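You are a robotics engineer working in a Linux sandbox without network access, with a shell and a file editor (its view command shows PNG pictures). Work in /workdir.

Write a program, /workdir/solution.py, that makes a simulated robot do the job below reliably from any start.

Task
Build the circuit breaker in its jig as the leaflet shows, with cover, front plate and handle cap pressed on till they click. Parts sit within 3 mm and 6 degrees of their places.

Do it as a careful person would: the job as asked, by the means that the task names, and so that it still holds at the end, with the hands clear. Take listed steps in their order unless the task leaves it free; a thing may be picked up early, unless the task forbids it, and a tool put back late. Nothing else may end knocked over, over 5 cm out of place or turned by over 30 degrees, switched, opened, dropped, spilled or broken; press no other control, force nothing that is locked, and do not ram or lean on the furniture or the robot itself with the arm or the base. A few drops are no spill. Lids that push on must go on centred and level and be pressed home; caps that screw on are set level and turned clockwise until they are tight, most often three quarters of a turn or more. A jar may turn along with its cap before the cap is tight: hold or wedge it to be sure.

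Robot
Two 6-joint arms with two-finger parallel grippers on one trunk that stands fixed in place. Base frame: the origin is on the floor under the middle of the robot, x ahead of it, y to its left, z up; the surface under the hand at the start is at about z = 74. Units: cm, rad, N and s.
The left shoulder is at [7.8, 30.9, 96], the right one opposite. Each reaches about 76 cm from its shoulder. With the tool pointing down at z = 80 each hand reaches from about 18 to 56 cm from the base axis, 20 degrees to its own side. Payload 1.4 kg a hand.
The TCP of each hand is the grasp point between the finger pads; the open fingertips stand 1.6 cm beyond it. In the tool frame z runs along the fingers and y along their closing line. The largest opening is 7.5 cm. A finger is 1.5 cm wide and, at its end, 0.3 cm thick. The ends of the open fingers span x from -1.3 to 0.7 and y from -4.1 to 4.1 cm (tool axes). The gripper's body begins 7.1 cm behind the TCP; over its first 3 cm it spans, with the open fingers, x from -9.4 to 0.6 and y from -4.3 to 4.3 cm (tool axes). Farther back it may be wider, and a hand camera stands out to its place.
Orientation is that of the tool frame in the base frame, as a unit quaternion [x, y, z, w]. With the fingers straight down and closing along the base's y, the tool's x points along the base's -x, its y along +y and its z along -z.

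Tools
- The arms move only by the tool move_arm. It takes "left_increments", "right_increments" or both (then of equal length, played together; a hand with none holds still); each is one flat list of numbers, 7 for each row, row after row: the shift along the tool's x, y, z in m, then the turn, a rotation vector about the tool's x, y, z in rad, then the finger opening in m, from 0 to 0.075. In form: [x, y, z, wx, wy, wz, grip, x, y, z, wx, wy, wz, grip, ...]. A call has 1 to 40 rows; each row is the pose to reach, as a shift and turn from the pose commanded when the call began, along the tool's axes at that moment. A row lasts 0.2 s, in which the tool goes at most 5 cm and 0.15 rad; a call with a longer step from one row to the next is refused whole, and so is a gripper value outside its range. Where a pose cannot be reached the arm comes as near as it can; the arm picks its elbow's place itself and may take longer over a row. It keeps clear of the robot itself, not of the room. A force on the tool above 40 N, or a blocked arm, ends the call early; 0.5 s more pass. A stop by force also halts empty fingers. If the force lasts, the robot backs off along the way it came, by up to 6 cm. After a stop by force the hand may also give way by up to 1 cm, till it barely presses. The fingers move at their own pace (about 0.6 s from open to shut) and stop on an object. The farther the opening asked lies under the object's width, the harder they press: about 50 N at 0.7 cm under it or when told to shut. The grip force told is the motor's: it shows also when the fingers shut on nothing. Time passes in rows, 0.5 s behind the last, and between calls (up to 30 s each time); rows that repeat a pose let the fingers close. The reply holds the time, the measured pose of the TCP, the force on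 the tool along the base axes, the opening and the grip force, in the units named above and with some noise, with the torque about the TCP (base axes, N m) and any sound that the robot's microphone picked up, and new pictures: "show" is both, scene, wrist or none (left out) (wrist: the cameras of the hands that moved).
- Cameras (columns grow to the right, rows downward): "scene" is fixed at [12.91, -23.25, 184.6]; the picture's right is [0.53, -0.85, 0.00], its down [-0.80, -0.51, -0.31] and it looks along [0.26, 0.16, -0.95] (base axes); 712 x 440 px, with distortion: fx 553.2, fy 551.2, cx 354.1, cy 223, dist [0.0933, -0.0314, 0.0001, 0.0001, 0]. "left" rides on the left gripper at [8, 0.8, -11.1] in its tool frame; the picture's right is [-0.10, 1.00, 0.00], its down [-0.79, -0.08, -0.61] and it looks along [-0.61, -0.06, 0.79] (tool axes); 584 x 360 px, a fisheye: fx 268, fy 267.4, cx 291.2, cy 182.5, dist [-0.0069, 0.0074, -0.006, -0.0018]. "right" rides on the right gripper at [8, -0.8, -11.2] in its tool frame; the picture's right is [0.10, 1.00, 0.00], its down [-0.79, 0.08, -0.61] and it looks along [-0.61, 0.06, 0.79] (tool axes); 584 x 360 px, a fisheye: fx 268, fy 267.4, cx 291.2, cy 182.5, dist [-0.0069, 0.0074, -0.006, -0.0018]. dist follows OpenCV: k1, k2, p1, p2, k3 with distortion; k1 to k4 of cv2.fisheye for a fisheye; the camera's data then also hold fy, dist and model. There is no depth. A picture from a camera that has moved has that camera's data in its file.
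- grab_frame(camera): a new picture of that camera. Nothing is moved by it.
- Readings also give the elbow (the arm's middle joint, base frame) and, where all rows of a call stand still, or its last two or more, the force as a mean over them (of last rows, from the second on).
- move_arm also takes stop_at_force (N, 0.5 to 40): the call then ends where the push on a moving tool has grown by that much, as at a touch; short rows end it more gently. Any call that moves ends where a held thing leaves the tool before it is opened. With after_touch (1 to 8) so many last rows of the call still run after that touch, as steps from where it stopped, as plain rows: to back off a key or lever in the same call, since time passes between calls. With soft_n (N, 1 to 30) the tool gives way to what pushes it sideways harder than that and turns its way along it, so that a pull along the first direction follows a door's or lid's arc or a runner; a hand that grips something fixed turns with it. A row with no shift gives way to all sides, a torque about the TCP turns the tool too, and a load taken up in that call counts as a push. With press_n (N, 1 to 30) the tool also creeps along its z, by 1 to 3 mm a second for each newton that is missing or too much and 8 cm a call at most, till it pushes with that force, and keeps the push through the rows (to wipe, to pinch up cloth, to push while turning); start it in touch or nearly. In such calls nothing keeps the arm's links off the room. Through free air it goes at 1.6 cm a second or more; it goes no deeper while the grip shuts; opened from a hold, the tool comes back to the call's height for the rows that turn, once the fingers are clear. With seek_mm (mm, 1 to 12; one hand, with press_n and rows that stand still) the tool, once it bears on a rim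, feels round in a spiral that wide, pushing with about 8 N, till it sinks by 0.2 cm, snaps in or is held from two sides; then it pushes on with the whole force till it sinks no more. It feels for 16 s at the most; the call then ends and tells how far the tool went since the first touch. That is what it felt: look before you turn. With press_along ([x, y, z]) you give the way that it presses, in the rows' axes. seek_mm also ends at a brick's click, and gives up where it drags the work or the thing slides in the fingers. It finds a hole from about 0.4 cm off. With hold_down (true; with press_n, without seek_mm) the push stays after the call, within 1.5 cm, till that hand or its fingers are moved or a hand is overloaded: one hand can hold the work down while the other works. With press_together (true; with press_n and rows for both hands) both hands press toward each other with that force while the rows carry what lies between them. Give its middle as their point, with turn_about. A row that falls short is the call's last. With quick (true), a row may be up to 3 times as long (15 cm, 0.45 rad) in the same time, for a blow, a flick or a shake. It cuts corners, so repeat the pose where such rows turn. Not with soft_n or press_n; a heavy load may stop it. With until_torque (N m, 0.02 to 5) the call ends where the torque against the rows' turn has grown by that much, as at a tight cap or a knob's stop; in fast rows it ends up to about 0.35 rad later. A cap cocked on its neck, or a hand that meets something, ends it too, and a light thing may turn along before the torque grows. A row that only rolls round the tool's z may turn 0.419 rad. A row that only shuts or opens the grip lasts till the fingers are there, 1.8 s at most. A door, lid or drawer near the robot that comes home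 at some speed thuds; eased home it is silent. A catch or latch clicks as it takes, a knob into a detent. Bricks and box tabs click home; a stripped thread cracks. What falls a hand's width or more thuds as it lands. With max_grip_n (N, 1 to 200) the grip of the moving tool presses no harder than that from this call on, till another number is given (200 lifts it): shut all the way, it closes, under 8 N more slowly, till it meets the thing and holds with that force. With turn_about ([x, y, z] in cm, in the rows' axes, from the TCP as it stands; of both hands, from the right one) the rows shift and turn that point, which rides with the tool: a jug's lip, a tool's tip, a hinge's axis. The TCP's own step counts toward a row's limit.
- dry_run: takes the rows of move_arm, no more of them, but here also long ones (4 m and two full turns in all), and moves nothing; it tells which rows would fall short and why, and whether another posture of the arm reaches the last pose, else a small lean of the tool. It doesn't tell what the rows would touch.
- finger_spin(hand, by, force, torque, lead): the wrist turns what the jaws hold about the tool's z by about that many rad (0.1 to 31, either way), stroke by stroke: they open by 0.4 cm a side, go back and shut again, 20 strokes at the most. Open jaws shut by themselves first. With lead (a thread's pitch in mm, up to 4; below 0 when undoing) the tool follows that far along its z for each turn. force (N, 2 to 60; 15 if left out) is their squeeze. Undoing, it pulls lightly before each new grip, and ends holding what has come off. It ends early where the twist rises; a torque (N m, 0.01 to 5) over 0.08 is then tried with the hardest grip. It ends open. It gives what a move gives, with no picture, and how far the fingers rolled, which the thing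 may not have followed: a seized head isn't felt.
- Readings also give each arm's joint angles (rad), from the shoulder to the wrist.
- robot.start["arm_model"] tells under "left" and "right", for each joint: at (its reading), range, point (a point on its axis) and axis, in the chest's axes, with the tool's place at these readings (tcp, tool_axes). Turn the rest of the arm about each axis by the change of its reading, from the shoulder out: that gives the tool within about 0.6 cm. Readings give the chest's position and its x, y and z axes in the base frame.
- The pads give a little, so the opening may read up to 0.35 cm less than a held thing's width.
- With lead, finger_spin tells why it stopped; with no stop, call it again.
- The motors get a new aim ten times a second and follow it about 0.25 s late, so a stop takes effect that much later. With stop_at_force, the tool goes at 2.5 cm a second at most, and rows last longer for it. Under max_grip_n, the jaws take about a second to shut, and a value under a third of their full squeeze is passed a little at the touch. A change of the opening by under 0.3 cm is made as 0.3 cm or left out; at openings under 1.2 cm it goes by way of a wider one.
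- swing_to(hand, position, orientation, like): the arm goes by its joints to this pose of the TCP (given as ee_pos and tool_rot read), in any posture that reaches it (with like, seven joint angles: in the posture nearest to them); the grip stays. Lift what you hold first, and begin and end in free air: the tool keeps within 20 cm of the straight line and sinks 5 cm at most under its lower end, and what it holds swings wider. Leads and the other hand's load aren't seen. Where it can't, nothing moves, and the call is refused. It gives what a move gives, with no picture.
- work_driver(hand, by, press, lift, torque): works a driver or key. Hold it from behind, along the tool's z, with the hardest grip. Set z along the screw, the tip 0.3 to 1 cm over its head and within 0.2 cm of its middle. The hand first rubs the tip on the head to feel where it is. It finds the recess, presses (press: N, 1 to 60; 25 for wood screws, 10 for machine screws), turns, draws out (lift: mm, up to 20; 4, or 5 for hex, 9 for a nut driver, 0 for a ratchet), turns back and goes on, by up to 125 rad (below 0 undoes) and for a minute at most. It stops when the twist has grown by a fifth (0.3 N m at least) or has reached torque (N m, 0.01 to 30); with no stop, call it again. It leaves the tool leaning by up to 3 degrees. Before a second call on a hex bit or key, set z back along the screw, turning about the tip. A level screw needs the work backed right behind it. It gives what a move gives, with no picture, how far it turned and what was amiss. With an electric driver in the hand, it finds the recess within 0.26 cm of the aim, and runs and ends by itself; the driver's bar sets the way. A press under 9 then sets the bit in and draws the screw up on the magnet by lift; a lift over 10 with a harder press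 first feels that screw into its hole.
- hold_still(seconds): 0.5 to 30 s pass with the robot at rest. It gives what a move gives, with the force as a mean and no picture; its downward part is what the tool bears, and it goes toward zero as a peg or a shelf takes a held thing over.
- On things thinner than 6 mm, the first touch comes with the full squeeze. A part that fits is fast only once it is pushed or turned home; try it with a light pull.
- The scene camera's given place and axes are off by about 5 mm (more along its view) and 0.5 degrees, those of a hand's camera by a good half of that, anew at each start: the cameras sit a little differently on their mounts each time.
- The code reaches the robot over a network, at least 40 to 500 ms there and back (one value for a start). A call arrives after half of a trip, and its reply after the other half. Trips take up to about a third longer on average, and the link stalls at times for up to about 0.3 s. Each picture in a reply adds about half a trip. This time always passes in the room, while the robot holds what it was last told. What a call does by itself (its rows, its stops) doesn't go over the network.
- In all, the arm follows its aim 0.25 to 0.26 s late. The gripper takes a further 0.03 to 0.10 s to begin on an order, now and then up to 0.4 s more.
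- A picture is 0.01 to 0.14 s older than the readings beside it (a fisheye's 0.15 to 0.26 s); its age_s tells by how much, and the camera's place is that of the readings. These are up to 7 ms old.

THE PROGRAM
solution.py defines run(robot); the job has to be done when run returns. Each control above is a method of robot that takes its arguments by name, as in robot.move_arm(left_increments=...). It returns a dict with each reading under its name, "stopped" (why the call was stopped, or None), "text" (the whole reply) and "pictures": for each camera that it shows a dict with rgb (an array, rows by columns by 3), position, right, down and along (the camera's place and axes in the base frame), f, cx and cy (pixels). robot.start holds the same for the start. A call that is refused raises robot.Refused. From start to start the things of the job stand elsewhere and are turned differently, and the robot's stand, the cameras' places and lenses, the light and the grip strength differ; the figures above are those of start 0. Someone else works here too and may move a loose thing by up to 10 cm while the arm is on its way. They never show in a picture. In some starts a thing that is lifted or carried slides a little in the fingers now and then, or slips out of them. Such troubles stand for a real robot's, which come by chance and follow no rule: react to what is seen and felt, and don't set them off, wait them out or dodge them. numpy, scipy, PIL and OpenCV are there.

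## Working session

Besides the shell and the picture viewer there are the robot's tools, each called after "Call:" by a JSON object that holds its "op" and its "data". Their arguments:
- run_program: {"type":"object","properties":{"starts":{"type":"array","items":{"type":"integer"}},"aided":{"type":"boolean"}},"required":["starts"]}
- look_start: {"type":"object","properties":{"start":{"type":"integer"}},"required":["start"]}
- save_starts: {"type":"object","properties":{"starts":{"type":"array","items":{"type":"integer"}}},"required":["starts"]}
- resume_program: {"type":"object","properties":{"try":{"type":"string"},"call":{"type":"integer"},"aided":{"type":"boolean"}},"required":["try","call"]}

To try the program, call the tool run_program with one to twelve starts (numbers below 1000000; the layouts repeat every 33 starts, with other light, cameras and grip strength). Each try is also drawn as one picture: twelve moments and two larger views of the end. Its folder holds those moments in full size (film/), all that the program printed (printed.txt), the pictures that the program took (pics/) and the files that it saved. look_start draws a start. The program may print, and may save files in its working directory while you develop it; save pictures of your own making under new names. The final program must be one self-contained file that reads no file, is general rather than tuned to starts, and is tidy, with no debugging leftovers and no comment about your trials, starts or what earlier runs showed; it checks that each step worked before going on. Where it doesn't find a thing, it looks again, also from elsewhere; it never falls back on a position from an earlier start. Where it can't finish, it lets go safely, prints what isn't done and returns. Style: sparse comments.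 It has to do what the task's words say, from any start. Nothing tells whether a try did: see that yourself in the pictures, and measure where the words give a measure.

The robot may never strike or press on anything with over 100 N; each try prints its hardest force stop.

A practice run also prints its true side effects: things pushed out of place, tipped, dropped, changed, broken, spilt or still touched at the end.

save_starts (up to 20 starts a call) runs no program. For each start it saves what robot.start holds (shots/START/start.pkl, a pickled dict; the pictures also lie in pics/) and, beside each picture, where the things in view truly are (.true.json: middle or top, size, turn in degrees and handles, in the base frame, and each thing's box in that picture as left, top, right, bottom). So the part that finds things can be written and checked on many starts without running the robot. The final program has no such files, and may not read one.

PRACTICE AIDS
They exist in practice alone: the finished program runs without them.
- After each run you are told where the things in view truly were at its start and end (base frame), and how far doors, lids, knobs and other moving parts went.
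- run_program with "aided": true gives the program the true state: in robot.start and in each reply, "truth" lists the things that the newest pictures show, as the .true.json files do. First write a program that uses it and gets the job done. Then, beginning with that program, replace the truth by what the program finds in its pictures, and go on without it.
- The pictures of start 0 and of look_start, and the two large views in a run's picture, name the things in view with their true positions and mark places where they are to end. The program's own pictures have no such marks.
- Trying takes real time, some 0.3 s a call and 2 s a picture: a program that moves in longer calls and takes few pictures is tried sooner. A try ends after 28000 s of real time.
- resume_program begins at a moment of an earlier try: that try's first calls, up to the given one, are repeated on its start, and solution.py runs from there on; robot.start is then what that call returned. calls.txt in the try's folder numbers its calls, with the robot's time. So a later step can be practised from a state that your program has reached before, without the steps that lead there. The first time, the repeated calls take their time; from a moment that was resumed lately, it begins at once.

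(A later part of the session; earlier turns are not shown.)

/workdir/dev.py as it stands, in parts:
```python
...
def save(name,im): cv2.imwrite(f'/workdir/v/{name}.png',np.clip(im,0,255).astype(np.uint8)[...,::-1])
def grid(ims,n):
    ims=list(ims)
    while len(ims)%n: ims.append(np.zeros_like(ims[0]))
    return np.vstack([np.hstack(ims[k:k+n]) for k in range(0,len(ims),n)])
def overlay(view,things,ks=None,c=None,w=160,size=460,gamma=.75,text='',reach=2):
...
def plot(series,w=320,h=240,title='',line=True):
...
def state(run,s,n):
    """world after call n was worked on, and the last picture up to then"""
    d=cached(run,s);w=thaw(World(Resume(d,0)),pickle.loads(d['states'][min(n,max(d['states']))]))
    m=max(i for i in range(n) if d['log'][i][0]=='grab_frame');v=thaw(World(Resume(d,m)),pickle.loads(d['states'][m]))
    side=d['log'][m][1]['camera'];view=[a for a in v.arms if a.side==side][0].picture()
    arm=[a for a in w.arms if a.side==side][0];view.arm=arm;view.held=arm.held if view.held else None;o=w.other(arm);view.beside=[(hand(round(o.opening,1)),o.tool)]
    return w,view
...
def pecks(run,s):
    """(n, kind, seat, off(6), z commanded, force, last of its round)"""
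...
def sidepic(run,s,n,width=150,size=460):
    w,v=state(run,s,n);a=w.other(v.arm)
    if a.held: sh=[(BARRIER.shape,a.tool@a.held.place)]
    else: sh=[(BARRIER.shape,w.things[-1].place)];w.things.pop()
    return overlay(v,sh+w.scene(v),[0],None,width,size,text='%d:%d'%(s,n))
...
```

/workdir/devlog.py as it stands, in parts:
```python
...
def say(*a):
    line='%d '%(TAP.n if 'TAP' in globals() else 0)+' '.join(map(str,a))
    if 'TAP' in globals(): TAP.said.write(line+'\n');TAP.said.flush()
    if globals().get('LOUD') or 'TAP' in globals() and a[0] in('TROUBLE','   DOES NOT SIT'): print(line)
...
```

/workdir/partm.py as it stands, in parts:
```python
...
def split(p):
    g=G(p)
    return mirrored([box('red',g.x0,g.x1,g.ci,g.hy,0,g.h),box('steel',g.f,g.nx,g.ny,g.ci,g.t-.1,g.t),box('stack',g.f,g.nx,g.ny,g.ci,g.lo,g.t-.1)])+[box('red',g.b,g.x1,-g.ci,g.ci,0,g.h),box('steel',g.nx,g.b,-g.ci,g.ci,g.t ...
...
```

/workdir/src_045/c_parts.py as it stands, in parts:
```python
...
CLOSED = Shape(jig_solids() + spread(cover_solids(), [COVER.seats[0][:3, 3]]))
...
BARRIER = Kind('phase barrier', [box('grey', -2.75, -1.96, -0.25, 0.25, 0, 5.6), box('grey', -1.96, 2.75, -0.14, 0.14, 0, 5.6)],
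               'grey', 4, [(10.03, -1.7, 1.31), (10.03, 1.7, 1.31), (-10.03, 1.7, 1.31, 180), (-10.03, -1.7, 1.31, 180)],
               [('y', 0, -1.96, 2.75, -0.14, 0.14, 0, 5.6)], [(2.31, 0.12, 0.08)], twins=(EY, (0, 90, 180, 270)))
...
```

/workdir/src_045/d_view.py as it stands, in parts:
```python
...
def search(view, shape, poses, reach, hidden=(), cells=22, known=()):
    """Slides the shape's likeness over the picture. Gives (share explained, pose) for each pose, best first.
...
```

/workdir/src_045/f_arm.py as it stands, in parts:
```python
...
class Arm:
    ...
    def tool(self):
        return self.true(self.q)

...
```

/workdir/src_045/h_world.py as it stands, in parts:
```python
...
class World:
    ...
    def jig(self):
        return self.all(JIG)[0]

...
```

```bash
cd /workdir && sed -n 129,133p src/c_parts.py; sed -n '/^def jig_solids/,/^class/p' src/c_parts.py; awk '$1>=427 && $1<=475' runs/045_start184/say.txt | grep -v "solved\|MARK" | cut -c1-130
```

```text
BARRIER = Kind('phase barrier', [box('grey', -2.75, -1.96, -0.25, 0.25, 0, 5.6), box('grey', -1.96, 2.75, -0.14, 0.14, 0, 5.6)],
               'grey', 4, [(10.03, -1.7, 1.31), (10.03, 1.7, 1.31), (-10.03, 1.7, 1.31, 180), (-10.03, -1.7, 1.31, 180)],
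               [('y', 0, -1.96, 2.75, -0.14, 0.14, 0, 5.6)], [(2.31, 0.12, 0.08)], twins=(EY, (0, 90, 180, 270)))
SQUARE = Shape([box('grey', -2.75, 2.75, -0.16, 0.16, 0, 5.6)], plain=True)
CAPSIZE = pose(2 * BARRIER.shape.centre * EZ) @ turn(EX, 180)
def jig_solids():
    quarter = bolt(7.9, 7.3, 0.81) + [
        box('steel', 6.79, 9.11, 5.41, 6.12, 0.81, 2.04), box('steel', 8.41, 9.11, 3.89, 5.41, 0.81, 2.04),
        box('black', 0.7, 6.95, 1.6, 1.8, 1.31, 3.62), box('black', 7.03, 7.22, 1.21, 2.19, 1.31, 3.62),
        box('black', 7.22, 8.25, 1.21, 1.4, 1.31, 3.62), box('black', 7.22, 8.25, 2, 2.19, 1.31, 3.62),
        box('black', 2.2, 2.34, 4.62, 4.98, 1.31, 3.62), box('black', 8, 8.25, 2.19, 4.98, 0.81, 1.92)]
    half = [box('black', -8.25, 8.25, 4.98, 5.25, 0.81, 3.62), box('black', -0.7, 0.7, 1.6, 1.8, 1.31, 2.36)]
    for x in (-6.19, -2.83, 3.22, 6.18):
        half += [box('black', x - 0.07, x + 0.07, y0, y1, 1.31, 3.62) for y0, y1 in ((1.24, 2.16), (4.64, 4.98))]
    return (mirrored(mirrored(quarter, 0) + half) + mirrored([box('black', 8, 8.25, -1.21, 1.21, 0.81, 1.92)], 0)
            + spread([patch('board', -5.61, -3.4, -0.81, 0.81, 1.31)], POLES)
            + [box('board', -9.46, 9.46, -8.32, 8.32, 0, 0.81), box('black', -8.24, 8.24, -5.24, 5.24, 0.81, 1.31),
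               box('black', 2.09, 2.31, -4.98, 4.98, 1.31, 1.8)])


def cover_solids():
    half = [box('white', -1.57, 1.57, 4.58, 5.26, 0.95, 3.73), box('white', -1.57, 1.57, 0.8, 2.26, 0.95, 3.73),
            box('grey', -1.57, 1.57, 2.26, 4.58, 2.3, 2.5), box('black', -1.2, 1.2, 0.8, 1.68, 3.73, 5.23)]
    end = [box('white', 1.57, 6.31, -5.26, 5.26, 0.95, 3.73), box('black', 1.2, 1.78, -1.68, 1.68, 3.73, 5.23)]
    vents = [patch('hole', x - 0.12, x + 0.12, -1.09, 1.09, 3.73) for x in (3.8, 4.4, 5, 5.6)]
    tabs = mirrored(mirrored([box('white', 1.35, 2.1, 4.65, 4.9, 0, 0.95)], 0))
    return (mirrored(half) + mirrored(end, 0) + spread(vents, POLES) + tabs
            + [patch('orange', -5.81, -3.31, 1.01, 4.41, 3.73)])


class Kind:
427 phase barrier [10.03 -1.7   1.31] phas [43. 30.] Ly30/30=2.6
430    rehearsed [-0.09  0.02  0.08]
431    sight 0.57+0.75 [ 0.14 -0.25  0.11] 1.1
432    at [ 0.06  0.01 -0.02] [-0.02  0.31  0.08] [-0.4  0.5  0.8]
433    grip 0.39 of 0.28
435    rehearsed [ 0.8  -0.16  0.18]
436    rehearsed [ 0.33 -0.03  0.48]
437    rehearsed [ 0.03 -0.13  0.74]
439    jig 0.95 309 [-0.17 -0.05  0.09] [ 0.06 -0.02  0.36]
441    jig 0.84 609 [0.07 0.25 0.03] [ 0.08 -0.05  0.22]
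441    side 0.38 [-1.04  0.   -1.62] [  0. -38.   0.]
442    peck [ 2.62 -0.8   3.95] [-3.14 -6.44  1.32] 0.91 [2.7 0.1 7.5] False
442    aim [-0. -0.] through 0.00 drop 0.00
444    jig 0.99 278 [-0.21 -0.02  0.2 ] [-0.05 -0.04  0.3 ]
445    jig 0.85 613 [0.04 0.24 0.04] [ 0.12 -0.19  0.12]
445    side 0.27 [-1.78  0.   -1.48] [  0. -27.   0.]
446    peck [ 2.84 -0.42  4.57] [-2.76 -7.38  1.88] 0.91 [ 3.2 -0.5 10.5] False
446    aim [-0.04  0.04] through 0.00 drop 0.00
449    jig 0.76 738 [0.07 0.22 0.16] [ 0.19 -0.32  0.35]
449    side 0.43 [2.06 0.   1.47] [ 0. 36.  0.]
450    peck [ 2.97 -0.4   4.47] [-3.   -8.16  2.28] 0.91 [ 4.3 -0.6 11. ] False
450    aim [-0.07  0.07] through 0.00 drop 0.00
452    jig 0.76 734 [0.04 0.24 0.12] [ 0.21 -0.18  0.19]
452    side 0.42 [2.13 0.   1.48] [ 0.  36.5  0. ]
453    peck [ 2.64 -0.38  4.5 ] [-3.07 -7.66  2.15] 0.91 [0.3 2.6 8.7] False
453    aim [-0.09  0.09] through 0.00 drop 0.00
455    jig 1.00 240 [-0.27 -0.15  0.16] [-0.25  0.04  0.19]
456    jig 0.75 728 [0.06 0.23 0.13] [ 0.2  -0.19  0.16]
456    side 0.42 [2.38 0.   1.3 ] [ 0. 38.  0.]
457    peck [ 2.68 -0.39  4.57] [-3.31 -7.55  1.78] 0.91 [ 3.1 -0.3 10.3] False
457    aim [-0.1  0.1] through 0.00 drop 0.00
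459    jig 0.75 729 [0.07 0.23 0.13] [ 0.2  -0.2   0.22]
459    side 0.41 [2.45 0.   1.25] [ 0. 35.  0.]
460    peck [ 2.48 -0.33  4.69] [-3.05 -7.33  2.19] 0.91 [ 2.9  1.4 10.5] False
460    aim [-0.11  0.11] through 0.00 drop 0.00
462    jig 0.76 728 [0.07 0.21 0.13] [ 0.19 -0.23  0.13]
462    side 0.41 [2.46 0.   1.05] [ 0.  34.5  0. ]
463    peck [ 2.66 -0.39  4.55] [-3.28 -7.46  2.14] 0.91 [ 2.7  0.4 10.3] False
463    aim [-0.12  0.12] through 0.00 drop 0.00
465    jig 1.00 240 [-0.28 -0.15  0.18] [-0.22  0.05  0.19]
466    jig 0.76 735 [0.03 0.18 0.11] [ 0.21 -0.18  0.17]
466    side 0.41 [2.34 0.   1.09] [ 0. 38.  0.]
467    peck [ 2.78 -0.35  4.55] [-3.15 -7.86  2.3 ] 0.91 [ 3.8 -0.5 10.6] False
467    aim [-0.13  0.13] through 0.00 drop 0.00
469    jig 0.75 736 [0.05 0.16 0.13] [ 0.19 -0.19  0.12]
469    side 0.37 [1.7  0.   0.37] [ 0. 35.  0.]
470    peck [ 2.75 -0.36  4.56] [-3.01 -8.23  2.21] 0.91 [ 2.  -0.9  9.1] False
470    aim [-0.13  0.13] through 0.00 drop 0.00
472    jig 0.75 736 [0.05 0.16 0.13] [ 0.18 -0.21  0.11]
472    side 0.37 [1.84 0.   0.39] [ 0.  35.5  0. ]
473    peck [ 2.7  -0.36  4.52] [-3.07 -7.77  2.43] 0.91 [3.6 0.4 9.8] False
473    aim [-0.14  0.14] through 0.00 drop 0.00
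475    jig 1.00 240 [-0.27 -0.14  0.17] [-0.19  0.06  0.23]
```

```bash
cd /workdir && for a in "184 520" "184 725" "184 919" "186 702" "189 527" "191 379"; do set -- $a; echo == $a; awk -v n=$2 '$1>=n && $1<=n+32' runs/045_start$1/say.txt | grep "side\|peck\|grip\|  at\|rehe" | head -11 | cut -c1-100; done; sed -n '/^def sidepic/,$p' dev.py
```

```text
== 184 520
520    peck [ 2.43 -0.34  4.47] [-3.09 -7.35  1.87] 0.91 [ 3.3  0.8 11.3] False
523    rehearsed [-0.35  1.02  1.2 ]
524    rehearsed [-0.1   0.59  0.62]
525    rehearsed [-0.86 -0.08  0.26]
529    side 0.23 [ 1.06  0.   -2.21] [  0.  -28.5   0. ]
530    peck [ 3.72 -0.75  2.19] [-2.3  -6.97  2.  ] 0.91 [4.7 1.7 6.4] False
533    side 0.41 [-0.91  0.   -1.9 ] [  0. -27.   0.]
534    peck [ 1.46 -0.04  1.96] [-0.59 -3.48  0.81] 0.91 [0.  3.6 8.8] False
536    side 0.36 [ 1.94  0.   -1.68] [  0.  -33.5   0. ]
537    peck [-1.47 -0.25  1.56] [-0.63  1.46 -0.46] 0.91 [-0.2  0.7 14.4] False
538    peck [-1.48 -0.28  1.45] [-0.52  1.48 -0.9 ] -0.25 [-3.6  4.9 15.8] False
== 184 725
725    side sits 0.36 [ 0.04  0.   -0.25] [0. 2. 0.]
728    rehearsed [ 0.19 -0.05  0.24]
729    at [ 0.05 -0.03  0.03] [0.17 0.06 0.03] [ 1.4 -0.8  1.4]
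730    grip 0.17 of 0.28
732    rehearsed [-0.03  0.02 -0.04]
736    side 0.55 [0.1  0.   0.05] [ 0. -1.  0.]
737    peck [-0.04  0.03  2.13] [ 0.12 -0.07 -0.2 ] 1.41 [ 0.4 -0.9  6.2] False
740    side 0.60 [ 0.05  0.   -0.1 ] [0. 1. 0.]
741    peck [-0.09  0.07  2.12] [ 0.19  0.05 -0.21] 1.41 [ 1.9 -0.9  5.9] False
743    side 0.58 [ 0.05  0.   -0.1 ] [0.  0.5 0. ]
744    peck [0.06 0.04 2.12] [ 0.07 -0.04 -0.21] 1.41 [ 0.5 -0.5  5.4] False
== 184 919
921    rehearsed [ 0.06  0.02 -0.02]
922    at [ 0.07  0.06 -0.04] [-0.04  0.05 -0.04] [-0.9  1.1  1.3]
923    grip 0.17 of 0.28
925    rehearsed [-0.16  0.02 -0.02]
929    side 0.59 [-0.05  0.    0.  ] [0.  0.5 0. ]
930    peck [-0.14  0.12  2.24] [ 0.22  0.27 -0.15] 1.41 [ 1.3 -1.7  7.2] False
933    side 0.59 [ 0.1  0.  -0.2] [ 0.  -0.5  0. ]
934    peck [0.02 0.06 2.21] [ 0.1   0.04 -0.08] 1.41 [0.5 0.2 5.6] False
936    side 0.56 [-0.05  0.   -0.15] [0. 1. 0.]
937    peck [-0.01  0.04  2.24] [ 0.1   0.03 -0.08] 1.41 [ 0.8 -0.6  7. ] False
939    side 0.58 [ 0.05  0.   -0.15] [0. 1. 0.]
== 186 702
705    rehearsed [ 0.05 -0.05  0.21]
707    at [-0.04  0.01 -0.06] [ 0.11  0.05 -0.3 ] [ 0.7 -0.5  1.4]
708    grip 0.39 of 0.28
710    rehearsed [-0.31  0.01 -0.45]
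711    rehearsed [ 0.05  0.04 -0.45]
712    rehearsed [-0.02  0.27 -0.45]
716    side 0.71 [0.05 0.   0.  ] [ 0. -2.  0.]
717    peck [-0.13 -0.07  0.8 ] [-0.13  0.31  0.02] 0.61 [ 0.8  0.  -0.9] False
718    peck [-0.09 -0.11  0.43] [-0.24  0.21 -0.02] -0.54 [-0.6  0.8  1. ] False
721    side 0.64 [-0.31  0.   -0.13] [0. 4. 0.]
722    peck [ 0.2  -0.38  1.72] [-0.58 -0.25 -0.36] 0.61 [ 1.6 -1.   0.7] False
== 189 527
530    rehearsed [ 0.06 -0.11  0.26]
532    at [ 0.   -0.08  0.09] [ 0.24  0.36 -0.12] [0.1 0.  1.1]
533    grip 0.38 of 0.28
535    rehearsed [-0.26  0.23 -0.45]
536    rehearsed [-0.04 -0.1   0.18]
540    side 0.70 [ 0.1  0.  -0. ] [0. 2. 0.]
541    peck [ 0.12 -0.03  2.06] [ 0.17 -0.35 -0.14] 0.61 [ 0.3 -1.   5.7] False
544    side 0.71 [-0.06  0.    0.1 ] [ 0.  -3.5  0. ]
545    peck [ 0.19 -0.1   2.08] [-0.16 -0.69  0.12] 0.61 [ 1.5 -2.1  5.8] False
547    side 0.68 [-0.05  0.   -0.1 ] [ 0. -2.  0.]
548    peck [ 0.13 -0.12  2.06] [-0.12 -0.79  0.01] 0.61 [-0.9  0.3  5.6] False
== 191 379
379    side sits 0.38 [-0.05  0.   -0.1 ] [0. 2. 0.]
382    rehearsed [ 0.13 -0.06  0.08]
384    at [ 0.07  0.04 -0.01] [ 0.1   0.23 -0.39] [ 0.6 -0.1  0.4]
385    grip 0.28 of 0.28
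387    rehearsed [-0.15 -0.11  0.03]
391    side 0.77 [-0.29  0.    0.46] [0.  1.5 0. ]
392    peck [ 0.28 -0.13  1.84] [-0.52 -0.77 -0.23] 0.83 [0.  0.4 1.7] False
395    side 0.77 [-0.15  0.    0.2 ] [0. 1. 0.]
396    peck [ 0.02 -0.16  1.03] [-0.49 -0.34 -0.08] 0.83 [ 2.1 -1.5  0.1] False
397    peck [-0.   -0.15 -0.13] [-0.63 -0.34 -0.  ] -0.33 [0.  0.9 0.5] False
398    peck [ 0.11 -0.18 -0.52] [-0.67 -0.45  0.1 ] -1.48 [-1.4  0.6  4.1] False
def sidepic(run,s,n,width=150,size=460):
    w,v=state(run,s,n);a=w.other(v.arm)
    if a.held: sh=[(BARRIER.shape,a.tool@a.held.place)]
    else: sh=[(BARRIER.shape,w.things[-1].place)];w.things.pop()
    return overlay(v,sh+w.scene(v),[0],None,width,size,text='%d:%d'%(s,n))
def raw(run,s,a,b):
    d=cached(run,s)
    for n,h,Q,q0,q,f in commands(run,s):
        if a<=n<=b:
            r=d['log'][n-1][2];C=Chain(d['start'],h);t=r['text']
            print(n,h[0],len(Q)-1,'q',q,'room %.2f'%C.room(Q).min(),'miss',(C.forward(q)-C.forward(Q[-1]))[:3,3],'F',f,r[h+'_opening'],r['stopped'] or '',t[t.find('out of reach')-30:][:150] if 'out of reach' in t else '',r.get('heard') or '')
def pmap(f,xs):
    from concurrent.futures import ProcessPoolExecutor
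    with ProcessPoolExecutor(2,mp_context=multiprocessing.get_context('spawn'),max_tasks_per_child=1) as p: return list(p.map(f,xs))
def crop(v,p,half=75,size=300,text=''):
    c=v.pixels(np.array(p,float)[None])[0]
    im=cv2.getRectSubPix(v.rgb.astype(np.float32),(2*half,2*half),(float(c[0]),float(c[1])))
    im=cv2.resize(255*(im/255)**.8,(size,size),interpolation=cv2.INTER_CUBIC)
    cv2.putText(im,text,(5,20),0,.6,(255,255,0),2);return im
```

```bash
cd /workdir && ./py <<'E'
import dev;from dev import *;dev.LOUD=False
ims=[]
for s,n in ((184,441),(184,736),(184,929),(186,716),(186,721),(189,540),(191,391),(191,401)):
    ims.append(sidepic(45,s,n,170,400))
for s,n in ((184,439),(184,734),(189,538),(186,714)):
    w,v=state(45,s,n);ims.append(overlay(v,[(BARRIER.shape,v.tool@v.arm.held.place),(CLOSED,w.jig.place)],[0,1],(292,150),280,400,text='%d:%d'%(s,n)))
save('sb',grid(ims,4))
E
```

```text
(no output)
```

View /workdir/v/sb.png

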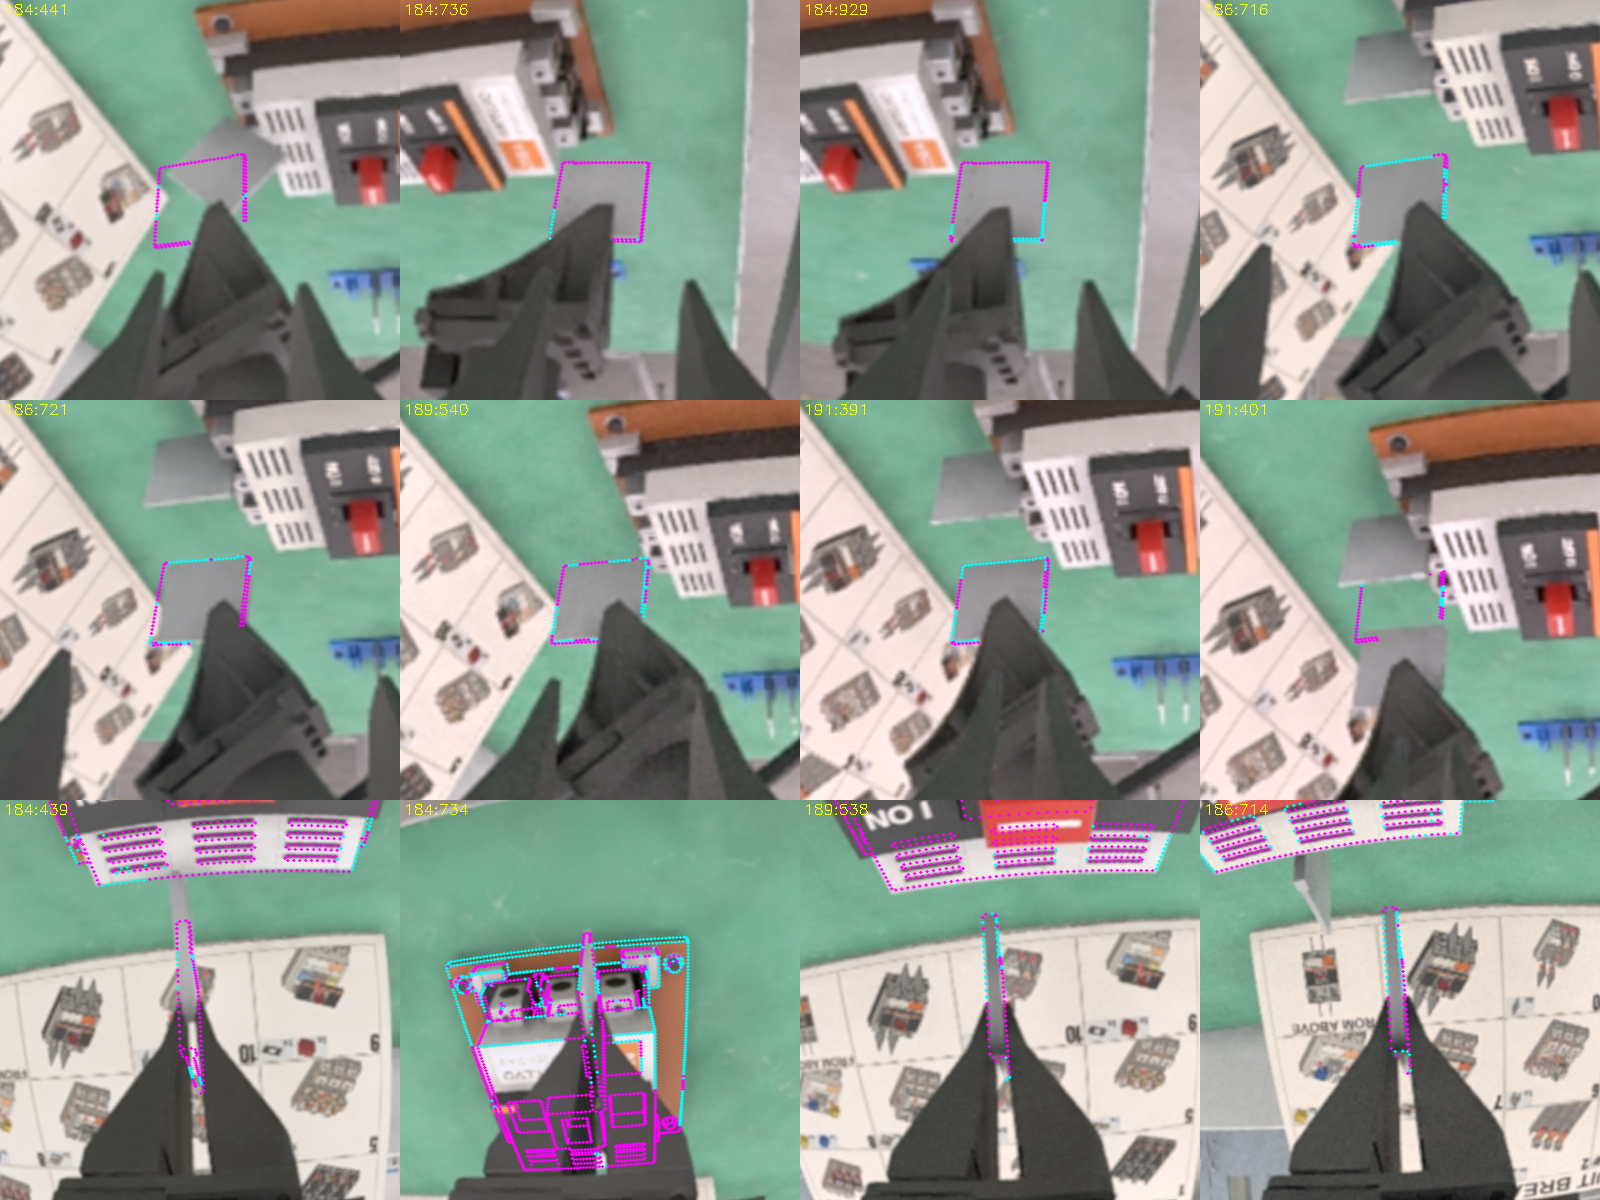

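```bash
cd /workdir && cat > batt.py <<'E'
import re,sys
f,a=sys.argv[1],int(sys.argv[2]);mx=int(sys.argv[3]) if len(sys.argv)>3 else 24
side=pk='';k=0
sq=lambda s:re.sub(r'\s+',' ',s).replace('[ ','[').replace(' ]',']')
for l in open('runs/%s/say.txt'%f):
    if not l[0].isdigit() or int(l.split()[0])<=a: continue
    v=re.findall(r'\[[^\]]*\]',l)
    if re.match(r'\d+    side \d',l):
        x=v[0][1:-1].split();side='%s %5s %5s %5s'%(l.split()[2],x[0],x[2],v[1][1:-1].split()[1])
    elif ' peck ' in l: pk='%-22s %5s F%s'%(sq(v[0]),re.search(r'\] (-?[\d.]+) \[',l)[1],sq(v[2]))
    elif ' aim ' in l:
        print(l.split()[0],side,'| %-14s'%sq(v[0]),pk,l.split('through')[1].split()[0]);side='';k+=1
        if k>=mx: break
    elif 'TROUBLE' in l or ' end ' in l: print(l.strip());break
E
python3 batt.py 045_start191 380 12; python3 batt.py 045_start186 702 12;python3 batt.py 045_start189 527 14; python3 batt.py 045_start189 619 3; python3 batt.py 045_start184 726 14
```

```text
392 0.77 -0.29  0.46   1.5 | [-0. -0.]      [0.28 -0.13 1.84]       0.83 F[0. 0.4 1.7] 0.00
398 0.77 -0.15   0.2    1. | [-0.04 0.03]   [0.11 -0.18 -0.52]     -1.48 F[-1.4 0.6 4.1] 0.48
401 0.73 -0.24  0.21    2. | [-0.06 0.06]   [0.19 -0.18 1.76]       0.83 F[1.5 -0.7 2.7] 0.00
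405 0.70   0.1   0.1   0.5 | [-0.08 0.08]   [0.14 -0.22 1.74]       0.83 F[0.4 -0.8 3.] 0.00
409 0.69   0.1  0.15    0. | [-0.18 0.14]   [0.23 -0.23 1.72]       0.83 F[0.8 -0.7 3.3] 0.00
412 0.72  0.05   0.1    0. | [-0.19 0.15]   [0.28 -0.25 1.74]       0.83 F[0.5 0. 3.7] 0.00
415 0.71    0.  0.05    0. | [-0.2 0.16]    [0.27 -0.2 1.86]        0.83 F[0. -0.3 2.9] 0.00
419 0.72  0.05   -0.    1. | [-0.21 0.17]   [0.04 -0.2 1.91]        0.83 F[0.6 -0.3 1.6] 0.00
422 0.73  0.05  0.05   0.5 | [-0.19 0.17]   [0.12 -0.05 2.01]       0.83 F[1. -0.4 4.6] 0.00
425 0.69    0.  0.05   0.5 | [-0.19 0.15]   [0.15 -0.22 1.82]       0.83 F[-0.3 0.7 1.3] 0.00
429 0.71    0.  0.05   0.5 | [-0.2 0.16]    [0.2 -0.29 1.72]        0.83 F[-2.4 2.9 3.3] 0.00
432 0.71   0.1  0.05    1. | [-0.21 0.17]   [0.07 -0.1 2.01]        0.83 F[1.2 -1.9 4.9] 0.00
718 0.71  0.05    0.   -2. | [-0. -0.]      [-0.09 -0.11 0.43]     -0.54 F[-0.6 0.8 1.] 0.84
722 0.64 -0.31 -0.13    4. | [0.02 0.03]    [0.2 -0.38 1.72]        0.61 F[1.6 -1. 0.7] 0.00
725 0.73  0.54  0.13   -3. | [-0.02 0.06]   [0.13 -0.17 1.89]       0.61 F[0.4 0.9 0.5] 0.00
728 0.72   -0.  0.05   -1. | [-0.05 0.08]   [0.2 -0.12 1.74]        0.61 F[1.8 -0.4 1.3] 0.00
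732 0.74  -0.1   0.1    0. | [-0.07 0.13]   [0.18 -0.15 1.81]       0.61 F[1.1 0.1 0.9] 0.00
735 0.69  -0.1  0.05   2.5 | [-0.13 0.15]   [0.11 -0.17 1.94]       0.61 F[0.2 0. 0.5] 0.00
739 0.85  -0.1   0.1    0. | [-0.14 0.16]   [0.11 -0.24 1.87]       0.61 F[0.2 -0.1 0.6] 0.00
743 0.80  -0.2  0.01   1.5 | [-0.1 0.13]    [0.11 -0.17 1.88]       0.61 F[1.3 -0.9 3.] 0.00
746 0.84 -0.05   -0.   -1. | [-0.14 0.13]   [0.09 -0.17 1.89]       0.61 F[0.8 0.1 1.2] 0.00
749 0.81    0.  -0.1  -0.5 | [-0.26 0.1]    [0.02 -0.09 1.83]       0.61 F[-0.7 0. 1.8] 0.00
753 0.80 -0.05   -0.  -0.5 | [-0.04 0.08]   [0.14 -0.11 2.01]       0.61 F[-0.1 0.6 1.1] 0.00
756 0.83 -0.05 -0.05   -1. | [-0.25 0.04]   [0.15 -0.11 2.01]       0.61 F[1.3 0.3 1.3] 0.00
541 0.70   0.1   -0.    2. | [-0. -0.]      [0.12 -0.03 2.06]       0.61 F[0.3 -1. 5.7] 0.00
545 0.71 -0.06   0.1  -3.5 | [-0.07 0.01]   [0.19 -0.1 2.08]        0.61 F[1.5 -2.1 5.8] 0.00
548 0.68 -0.05  -0.1   -2. | [-0.1 0.03]    [0.13 -0.12 2.06]       0.61 F[-0.9 0.3 5.6] 0.00
551 0.72 -0.05 -0.05   -2. | [-0.12 0.09]   [0.16 -0.16 2.06]       0.61 F[-0.5 0.1 3.9] 0.00
555 0.68 -0.05 -0.15  -1.5 | [-0.14 0.12]   [0.21 -0.22 2.05]       0.61 F[1.2 -1.6 5.1] 0.00
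558 0.70 -0.05  -0.1  -1.5 | [-0.15 0.14]   [0.28 -0.2 2.09]        0.61 F[0.7 -1.1 5.6] 0.00
561 0.69  0.01 -0.15   -3. | [-0.16 0.15]   [0.14 -0.23 2.09]       0.61 F[0.7 -1.3 5.5] 0.00
565 0.71 -0.05  0.05   -3. | [-0.16 0.16]   [0.13 -0.1 2.42]        0.61 F[-0.8 0.5 4.6] 0.00
568 0.68 -0.05 -0.05    1. | [-0.12 0.15]   [0.22 -0.27 2.1]        0.61 F[0.5 -2.4 5.1] 0.00
571 0.70 -0.05   0.1  -2.5 | [-0.13 0.16]   [0.26 -0.28 2.09]       0.61 F[1.2 -1.1 5.3] 0.00
575 0.68 -0.05 -0.05    1. | [-0.14 0.17]   [0.14 -0.07 2.4]        0.61 F[-0.7 0.5 5.3] 0.00
578 0.65 -0.05  0.05   -3. | [0.22 0.12]    [0.17 -0.18 2.12]       0.61 F[-0.2 1.1 3.4] 0.00
581 0.69  -0.1 -0.15  -0.5 | [0.18 0.16]    [0.24 -0.27 2.12]       0.61 F[-0.2 -1.2 4.8] 0.00
585 0.70 -0.06   0.1   -3. | [0.18 0.17]    [0.16 -0.27 2.12]       0.61 F[-0.3 0.9 4.2] 0.00
629 0.67 -0.01   0.3   -1. | [-0. -0.]      [0.02 0.05 0.09]       -1.70 F[-0.4 0.1 8.1] 0.99
629    end [-0.02  0.13  0.31]
737 0.55   0.1  0.05   -1. | [-0. -0.]      [-0.04 0.03 2.13]       1.41 F[0.4 -0.9 6.2] 0.00
741 0.60  0.05  -0.1    1. | [-0.03 -0.05]  [-0.09 0.07 2.12]       1.41 F[1.9 -0.9 5.9] 0.00
744 0.58  0.05  -0.1   0.5 | [0.03 -0.06]   [0.06 0.04 2.12]        1.41 F[0.5 -0.5 5.4] 0.00
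747 0.58   -0.  -0.1    1. | [-0.07 -0.11]  [-0.06 -0.04 2.13]      1.41 F[0.5 -2.1 5.4] 0.00
751 0.59  0.05  -0.1   0.5 | [-0.06 -0.05]  [-0. 0.05 2.14]         1.41 F[-0.7 -0.1 5.4] 0.00
754 0.58  0.05  -0.1    1. | [-0.06 0.1]    [-0.04 0.04 2.13]       1.41 F[1.1 -0.5 5.2] 0.00
757 0.58   0.1 -0.15    0. | [-0.14 -0.07]  [-0.07 0.06 2.15]       1.41 F[1.5 -0.7 7.] 0.00
761 0.58  0.05  -0.1    0. | [-0.01 -0.16]  [0.04 -0.01 2.15]       1.41 F[2. -0.2 6.1] 0.00
764 0.58   -0.  -0.1    2. | [-0.03 -0.06]  [-0. -0.01 2.15]        1.41 F[1.6 -1.1 6.7] 0.00
767 0.56   -0. -0.05    1. | [0.01 0.07]    [0.01 0.01 2.14]        1.41 F[1.1 -1.6 5.8] 0.00
771 0.58  0.05  -0.1    1. | [-0.08 -0.25]  [0.02 0.03 2.13]        1.41 F[0. -0.4 5.8] 0.00
774 0.56  0.05  -0.1   1.5 | [-0.2 -0.06]   [-0.03 0.07 2.15]       1.41 F[1.2 -0.6 6.6] 0.00
777 0.58   -0. -0.15   0.5 | [0.25 0.01]    [-0.03 -0.02 2.16]      1.41 F[1.9 -1.4 5.8] 0.00
781 0.56   -0. -0.05   1.5 | [-0.07 0.1]    [0.03 0.01 2.14]        1.41 F[1. -1.1 7.2] 0.00
```

```bash
cd /workdir && ./py <<'E'
import dev;from dev import *;dev.LOUD=False
P=[]
for f in sorted(glob.glob('runs/0[34]*_start*/say.txt')):
    r,s=int(f[5:8]),int(f.split('start')[1].split('/')[0])
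    if r<31: continue
    try: P+=[(r,s)+p for p in pecks(r,s) if p[1] is BARRIER]
    except Exception as e: pass
z=np.array([p[5][2] for p in P]);F=np.array([p[7][2] for p in P]);c=np.array([p[6] for p in P]);last=np.array([p[8] for p in P])
print(len(P))
ok=(z<3)&(z>-1)&(F<14)
ims=[plot([(z[ok&last],F[ok&last]),(z[ok&~last],F[ok&~last])],800,500,'z vs F (blue last)',False),plot([(z[ok&last],c[ok&last]),(z[ok&~last],c[ok&~last])],800,500,'z vs cmd',False)]
save('pk',grid(ims,2))
E
awk '$1>=1007' runs/045_start184/say.txt | grep "phase barrier" | cut -c1-150; python3 batt.py 045_start184 1270 5
```

```text
1015
1007 TROUBLE the phase barrier does not go in
1007 phase barrier [-10.03   1.7    1.31] phas [32. 11.] Ly9/10=0.7
1092 TROUBLE the phase barrier does not go in
1111    astray phase barrier 0.65 [32.05 11.94 77.16] [0.93 0.37 0.1 ] | 0.57 [32.06 11.95 77.16] [-0.92 -0.37  0.1 ] | 0.56 [32.06 11.95 77.16] [-0.9
1111 TROUBLE the phase barrier is not where it was
1117    stray phase barrier 0.91 222 [31.71 10.98 76.87] [-1.    0.   -0.01]
1127    astray phase barrier 0.74 [32.3  11.82 76.88] [ 0.93  0.37 -0.01] | 0.74 [32.3  11.82 76.88] [-0.93  0.37  0.01] | 0.74 [32.3  11.82 76.88] [-
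1127 TROUBLE the phase barrier is not where it was
1133    stray phase barrier 0.91 223 [31.66 10.99 76.83] [ 0.  0. -1.]
1143    astray phase barrier 0.73 [32.27 11.89 77.09] [ 0.93  0.37 -0.01] | 0.67 [31.19 10.34 76.91] [0.92 0.4  0.01] | 0.60 [31.05 10.36 77.11] [-0.9
1143 TROUBLE the phase barrier is not where it was
1149    stray phase barrier 0.74 183 [31.72 11.06 77.04] [0.   0.02 1.  ]
1159    astray phase barrier 0.66 [31.35 10.25 76.92] [0.91 0.41 0.01] | 0.62 [30.99 10.4  77.15] [-0.93  0.37 -0.01] | 0.60 [30.61 10.62 77.13] [-0.9
1159 TROUBLE the phase barrier is not where it was
1165    stray phase barrier 0.82 202 [31.71 10.98 76.85] [-1. -0.  0.]
1175    astray phase barrier 0.86 [30.87 11.62 76.99] [-0.99  0.01  0.13] | 0.85 [31.07 11.5  77.06] [0.08 0.01 1.  ] | 0.84 [31.07 11.5  77.06] [ 0.0
1175 phase barrier [-10.03   1.7    1.31] phas [35. 30.] Ly10/10=0.7
1204 phase barrier [-10.03  -1.7    1.31] phas [31. 12.] Ly18/80>[46. -7.]=6.0 then phas [31. 12.] Ry108/10=0.0
1227 TROUBLE the phase barrier sits badly in the fingers
1227 phase barrier [-10.03  -1.7    1.31] phas [31. 12.] Ly18/80>[46. -7.]=6.0 then phas [46. -7.] Ry10/10=0.0
1234 TROUBLE the phase barrier sits badly in the fingers
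1253    astray phase barrier 1.32 [ 31.12 -22.14  74.46] [-0.03  0.99 -0.1 ] | 1.32 [ 31.12 -22.14  74.46] [-0.03 -0.99  0.1 ] | 1.32 [ 31.12 -22.14  
1253 phase barrier [-10.03  -1.7    1.31] phas [ 31. -22.] Rx6/90>[38.  0.]=8.4 then phas [ 31. -22.] Ly93/20=0.0
1260 TROUBLE the fingers missed the phase barrier
1266    still there? phase barrier [ 31.12 -22.14  74.46] 2.07 [0.81 0.65 0.83]
1266    stray phase barrier 0.86 263 [ 30.42 -23.34  74.19] [ 0.04 -1.    0.02]
1276    astray phase barrier 1.57 [ 30.3  -23.39  74.21] [-0.04 -1.   -0.02] | 1.57 [ 30.3  -23.39  74.21] [-0.04  1.    0.02] | 1.56 [ 30.3  -23.39  
1276 phase barrier [-10.03  -1.7    1.31] phas [ 30. -23.] Rx2/90>[38.  0.]=9.0 then phas [ 30. -23.] Ly92/20=0.0
1304 0.63 -0.05   0.2   -1. | [-0. -0.]      [0.03 0.01 -0.09]      -0.90 F[-1.1 1.1 5.6] 0.99
1304    end [ 0.09  0.1  -0.09]
```

View /workdir/v/pk.png

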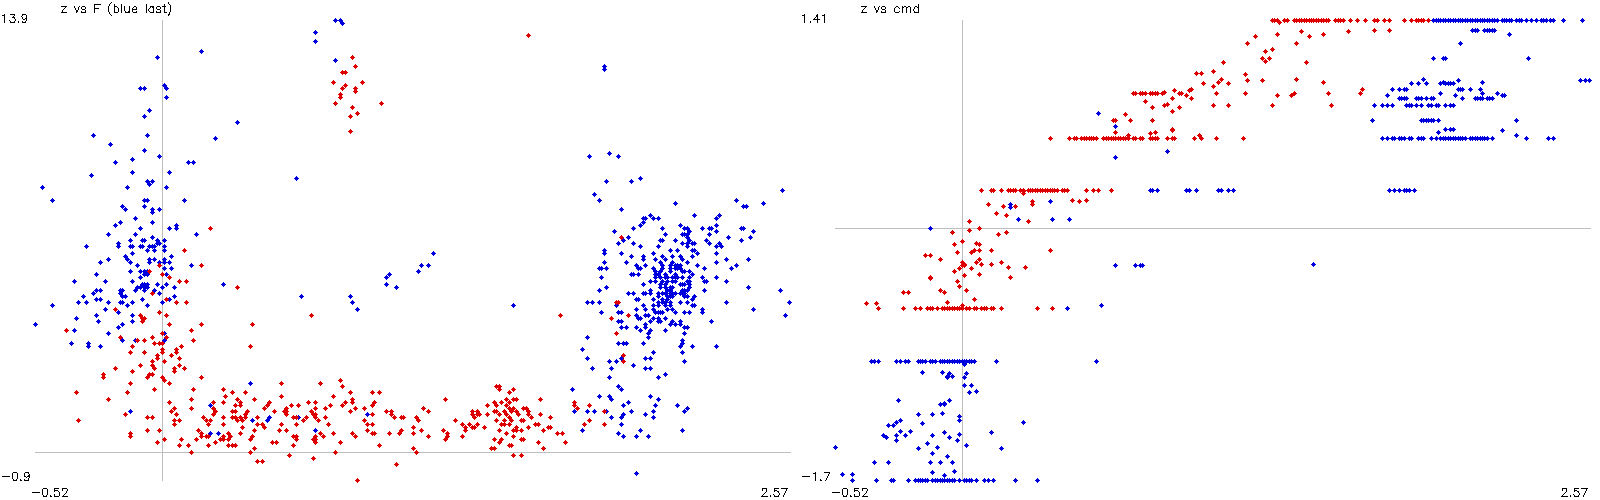

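```bash
cd /workdir && cat > bdata.py <<'E'
import re,glob,numpy as np
def data(first=31):
  out=[]
  for f in sorted(glob.glob('/workdir/runs/0[3-9]*_start*/say.txt')):
    r,s=int(f.split('runs/')[1][:3]),int(f.split('start')[1].split('/')[0]);cur=None
    if r<first: continue
    for l in open(f):
        m=re.match(r'(\d+) ([a-z ]+) \[([^\]]*)\] \w+ \[[^\]]*\] (.*)',l)
        v=[np.array(x.split(),float) for x in re.findall(r'\[([-\d. e+]*)\]',l)]
        if m:
            cur=None
            if m[2]=='phase barrier':
                how=re.findall(r'([LR])\w(\d+)/(\d+)',m[4])[-1]
                cur=dict(r=r,s=s,n=int(m[1]),seat=v[0],arm=how[0],lean=int(how[2]),passed='then' in l,att=[]);out.append(cur);pk=[];side=None
        elif cur:
            if re.match(r'\d+    side \d',l): side=np.r_[float(l.split()[2]),v[0][0],v[0][2],v[1][1]]
            if ' peck ' in l: pk.append(np.r_[v[0],v[1],float(re.search(r'\] (-?[\d.]+) \[',l)[1]),v[2]])
            if ' aim ' in l: cur['att'].append(dict(aim=v[0],pk=pk,side=side,chance=float(l.split('through')[1].split()[0])));pk=[];side=None
  return [c for c in out if c['att']]
E
./py <<'E'
import dev;from dev import *;dev.LOUD=False
from bdata import data
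D=data();ims=[]
for name,sel in (('L far',lambda c:c['arm']=='L' and c['seat'][0]>0),('R far',lambda c:c['arm']=='R' and c['seat'][0]>0),('L near',lambda c:c['arm']=='L' and c['seat'][0]<0),('R near',lambda c:c['arm']=='R' and c['seat'][0]<0)):
    C=[c for c in D if sel(c) and c['s']!=184]
    good=np.array([a['aim']+a['pk'][0][:2] for c in C for a in c['att'] if a['pk'][-1][2]<0.9]);bad=np.array([a['aim']+a['pk'][0][:2] for c in C for a in c['att'] if 1.5<a['pk'][-1][2]<2.7])
    first=[c['att'][0]['pk'][-1][2]<0.9 for c in C]
    print(name,len(C),'first %.2f'%np.mean(first),'good',good.mean(0),good.std(0),'bad',bad.mean(0),bad.std(0),len(bad))
    for lo,hi in ((0,15),(15,32),(32,70)):
        c2=[c for c in C if lo<=c['lean']<hi]
        if c2:
            g=np.array([a['aim']+a['pk'][0][:2] for c in c2 for a in c['att'] if a['pk'][-1][2]<0.9])
            print('   lean',lo,len(c2),'%.2f'%np.mean([c['att'][0]['pk'][-1][2]<0.9 for c in c2]),np.median(g,0),g.std(0),'mean att %.1f'%np.mean([len(c['att']) for c in c2]))
    b=np.clip(bad,-.5,.5);g=np.clip(good,-.5,.5)
    ims.append(plot([(g[:,0],g[:,1]),(b[:,0],b[:,1]),([-.5,.5],[-.5,.5])],400,400,name,False))
save('pk',grid(ims,4))
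E
```

```text
L far 47 first 0.55 good [-0.09 -0.05] [0.08 0.08] bad [ 0.12 -0.08] [0.18 0.15] 140
   lean 15 7 0.57 [-0.08  0.08] [0.14 0.09] mean att 6.9
   lean 32 40 0.55 [-0.08 -0.07] [0.07 0.05] mean att 3.7
R far 41 first 0.83 good [ 0.03 -0.07] [0.08 0.04] bad [0.48 0.12] [0.38 0.18] 12
   lean 15 8 0.75 [ 0.01 -0.04] [0.07 0.04] mean att 1.4
   lean 32 33 0.85 [ 0.04 -0.07] [0.08 0.04] mean att 1.4
L near 74 first 0.64 good [0.05 0.02] [0.1  0.07] bad [-0.07  0.04] [0.14 0.12] 77
   lean 0 45 0.64 [0.02 0.04] [0.06 0.06] mean att 2.0
   lean 15 25 0.64 [0.07 0.  ] [0.11 0.08] mean att 2.4
   lean 32 4 0.50 [0.18 0.08] [0.08 0.06] mean att 2.0
R near 10 first 0.10 good [-0.12  0.02] [0.06 0.03] bad [0.   0.03] [0.08 0.11] 39
   lean 0 6 0.17 [-0.14  0.01] [0.08 0.03] mean att 3.7
   lean 15 4 0.00 [-0.11  0.01] [0.01 0.02] mean att 8.5
```

View /workdir/v/pk.png

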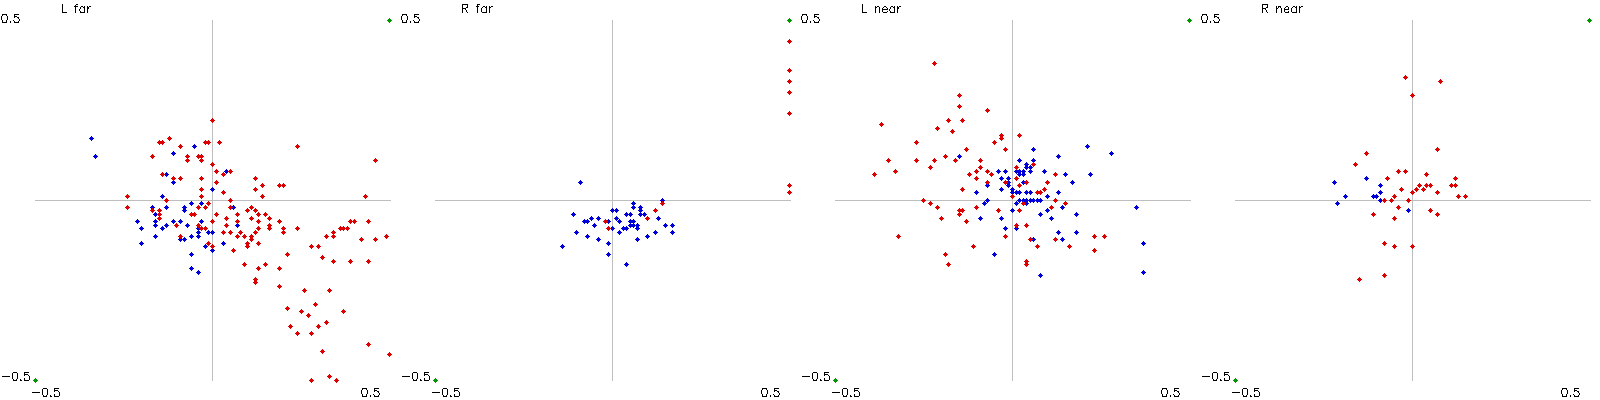

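```bash
cd /workdir && python3 batt.py 045_start184 521 24 | cut -c1-100 | sed -n '1,8p;20,24p'; awk '$1>=628 && $1<=725' runs/045_start184/say.txt | grep -v "solved\|MARK\|   jig\|peck\|rehe" | cut -c1-170
```

```text
530 0.23  1.06 -2.21 -28.5 | [-0. -0.]      [3.72 -0.75 2.19]       0.91 F[4.7 1.7 6.4] 0.00
534 0.41 -0.91  -1.9  -27. | [0.08 0.04]    [1.46 -0.04 1.96]       0.91 F[0. 3.6 8.8] 0.00
538 0.36  1.94 -1.68 -33.5 | [0.25 -0.]     [-1.48 -0.28 1.45]     -0.25 F[-3.6 4.9 15.8] 0.00
542 0.29  2.58  0.24  37.5 | [0.31 0.03]    [-1.27 -0.24 1.4]      -0.25 F[-2.3 2.6 16.6] 0.00
547 0.34   2.8 -0.38  -38. | [0.35 0.05]    [-0.95 -0.37 1.31]     -0.25 F[-0.7 0.9 15.9] 0.00
551 0.39  0.84 -0.07  -38. | [0.38 0.06]    [-0.54 -0.29 0.74]     -0.25 F[-1.6 0.9 13.8] 0.00
555 0.38   1.7 -1.27 -34.5 | [0.4 0.07]     [-0.46 -0.12 0.71]     -0.25 F[0.1 0.7 16.] 0.00
560 0.38  1.55 -1.29  -38. | [0.42 0.08]    [-0.33 -0.05 0.67]     -0.25 F[-0.5 0.2 15.1] 0.00
612 0.40 -0.24 -0.61  -38. | [0.16 -0.09]   [-0.14 -0.18 0.72]     -0.25 F[-0.6 0.1 14.3] 0.00
616 0.38 -0.11  -0.7  -38. | [0.2 -0.07]    [-0.06 0.03 0.68]      -0.25 F[-0.6 0.4 14.5] 0.00
620 0.37  0.71 -1.88  -36. | [0.15 -0.1]    [-0.12 -0.09 0.73]     -0.25 F[-1.7 0.7 13.9] 0.00
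625 0.38 -0.22 -0.47  -38. | [0.11 -0.1]    [-0.31 0.28 0.71]      -0.25 F[-4.2 4.2 12.6] 0.00
629 0.38  0.82 -1.82  -38. | [-0.36 -0.15]  [-0.1 -0.19 0.84]      -0.25 F[-0.9 0.2 15.2] 0.00
629    aim [-0.36 -0.15] through 0.00 drop 0.00
629 TROUBLE the phase barrier does not go in
633 TROUBLE the left hand does not get where it should
645    still there? phase barrier [37.81 29.81 77.3 ] 1.07 [0.76]
645    still there? phase barrier [40.41 29.85 77.3 ] 1.18 [0.77 0.81]
645    looked; missing []
648 TROUBLE the left hand does not get where it should
657    HEARD None stopped in row 6 (left hand): the held thing left the tool; the commanded pose is now the measured one
657 TROUBLE the phase barrier slipped out of the fingers
664    still there? phase barrier [37.81 29.81 77.3 ] 1.17 [0.8  0.74]
664    still there? phase barrier [40.41 29.85 77.3 ] 1.31 [0.81 0.83]
664    stray phase barrier 0.83 214 [35.01 10.11 76.77] [-1. -0. -0.]
664    looked; missing []
674    astray phase barrier 1.07 [35.02 10.32 76.9 ] [-1.   -0.01  0.  ] | 0.59 [34.68 11.44 76.98] [-0.86 -0.5  -0.11] | 0.43 [34.71 11.41 76.82] [-0.83  0.54  0.12] | 0
674    spine [-0.5  0.   3.  -2. ]
674    top [-0.1  -0.08 -0.04] [-2.64 -4.96  0.42  0.  ]
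674 phase barrier [10.03 -1.7   1.31] phas [40. 30.] Ly35/35=2.8
677    sight 0.82+0.75 [-0.05 -0.17  0.15] 0.1
678    at [ 0.02 -0.04  0.02] [ 0.17  0.14 -0.28] [-0.1  0.7  1.3]
679    grip 0.28 of 0.28
685    side 0.70 [-0.09  0.    0.2 ] [0. 2. 0.]
688    aim [-0. -0.] through 0.95 drop 0.00
688    end [ 0.15 -0.06 -0.06]
692    side sits 0.33 [ 0.05  0.   -0.05] [0. 3. 0.]
692 phase barrier [10.03  1.7   1.31] phas [38. 30.] Ly20/20=2.6
696    sight 0.92+0.80 [ 0.13 -0.14  0.21] 0.3
697    at [-0.05 -0.    0.01] [ 0.11  0.29 -0.05] [0.6 1.2 1.1]
698    grip 0.39 of 0.28
704    side 0.59 [-0.1   0.    0.15] [0. 0. 0.]
705    aim [-0. -0.] through 0.00 drop 0.00
708    side 0.59 [-0.05  0.    0.1 ] [ 0. -1.  0.]
709    aim [0.08 0.02] through 0.00 drop 0.00
711    side 0.59 [-0.2   0.    0.05] [ 0. -1.  0.]
712    aim [0.02 0.04] through 0.00 drop 0.00
714    side 0.55 [-0.2   0.    0.01] [0. 3. 0.]
715    aim [0.04 0.04] through 0.00 drop 0.00
718    side 0.61 [0.5  0.   0.03] [ 0. -4.  0.]
721    aim [ 0.07 -0.  ] through 0.99 drop 0.00
721    end [ 0.21 -0.08  0.01]
725    side sits 0.36 [ 0.04  0.   -0.25] [0. 2. 0.]
725 phase barrier [-10.03   1.7    1.31] phas [35. 10.] Ly0/0=0.5
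```

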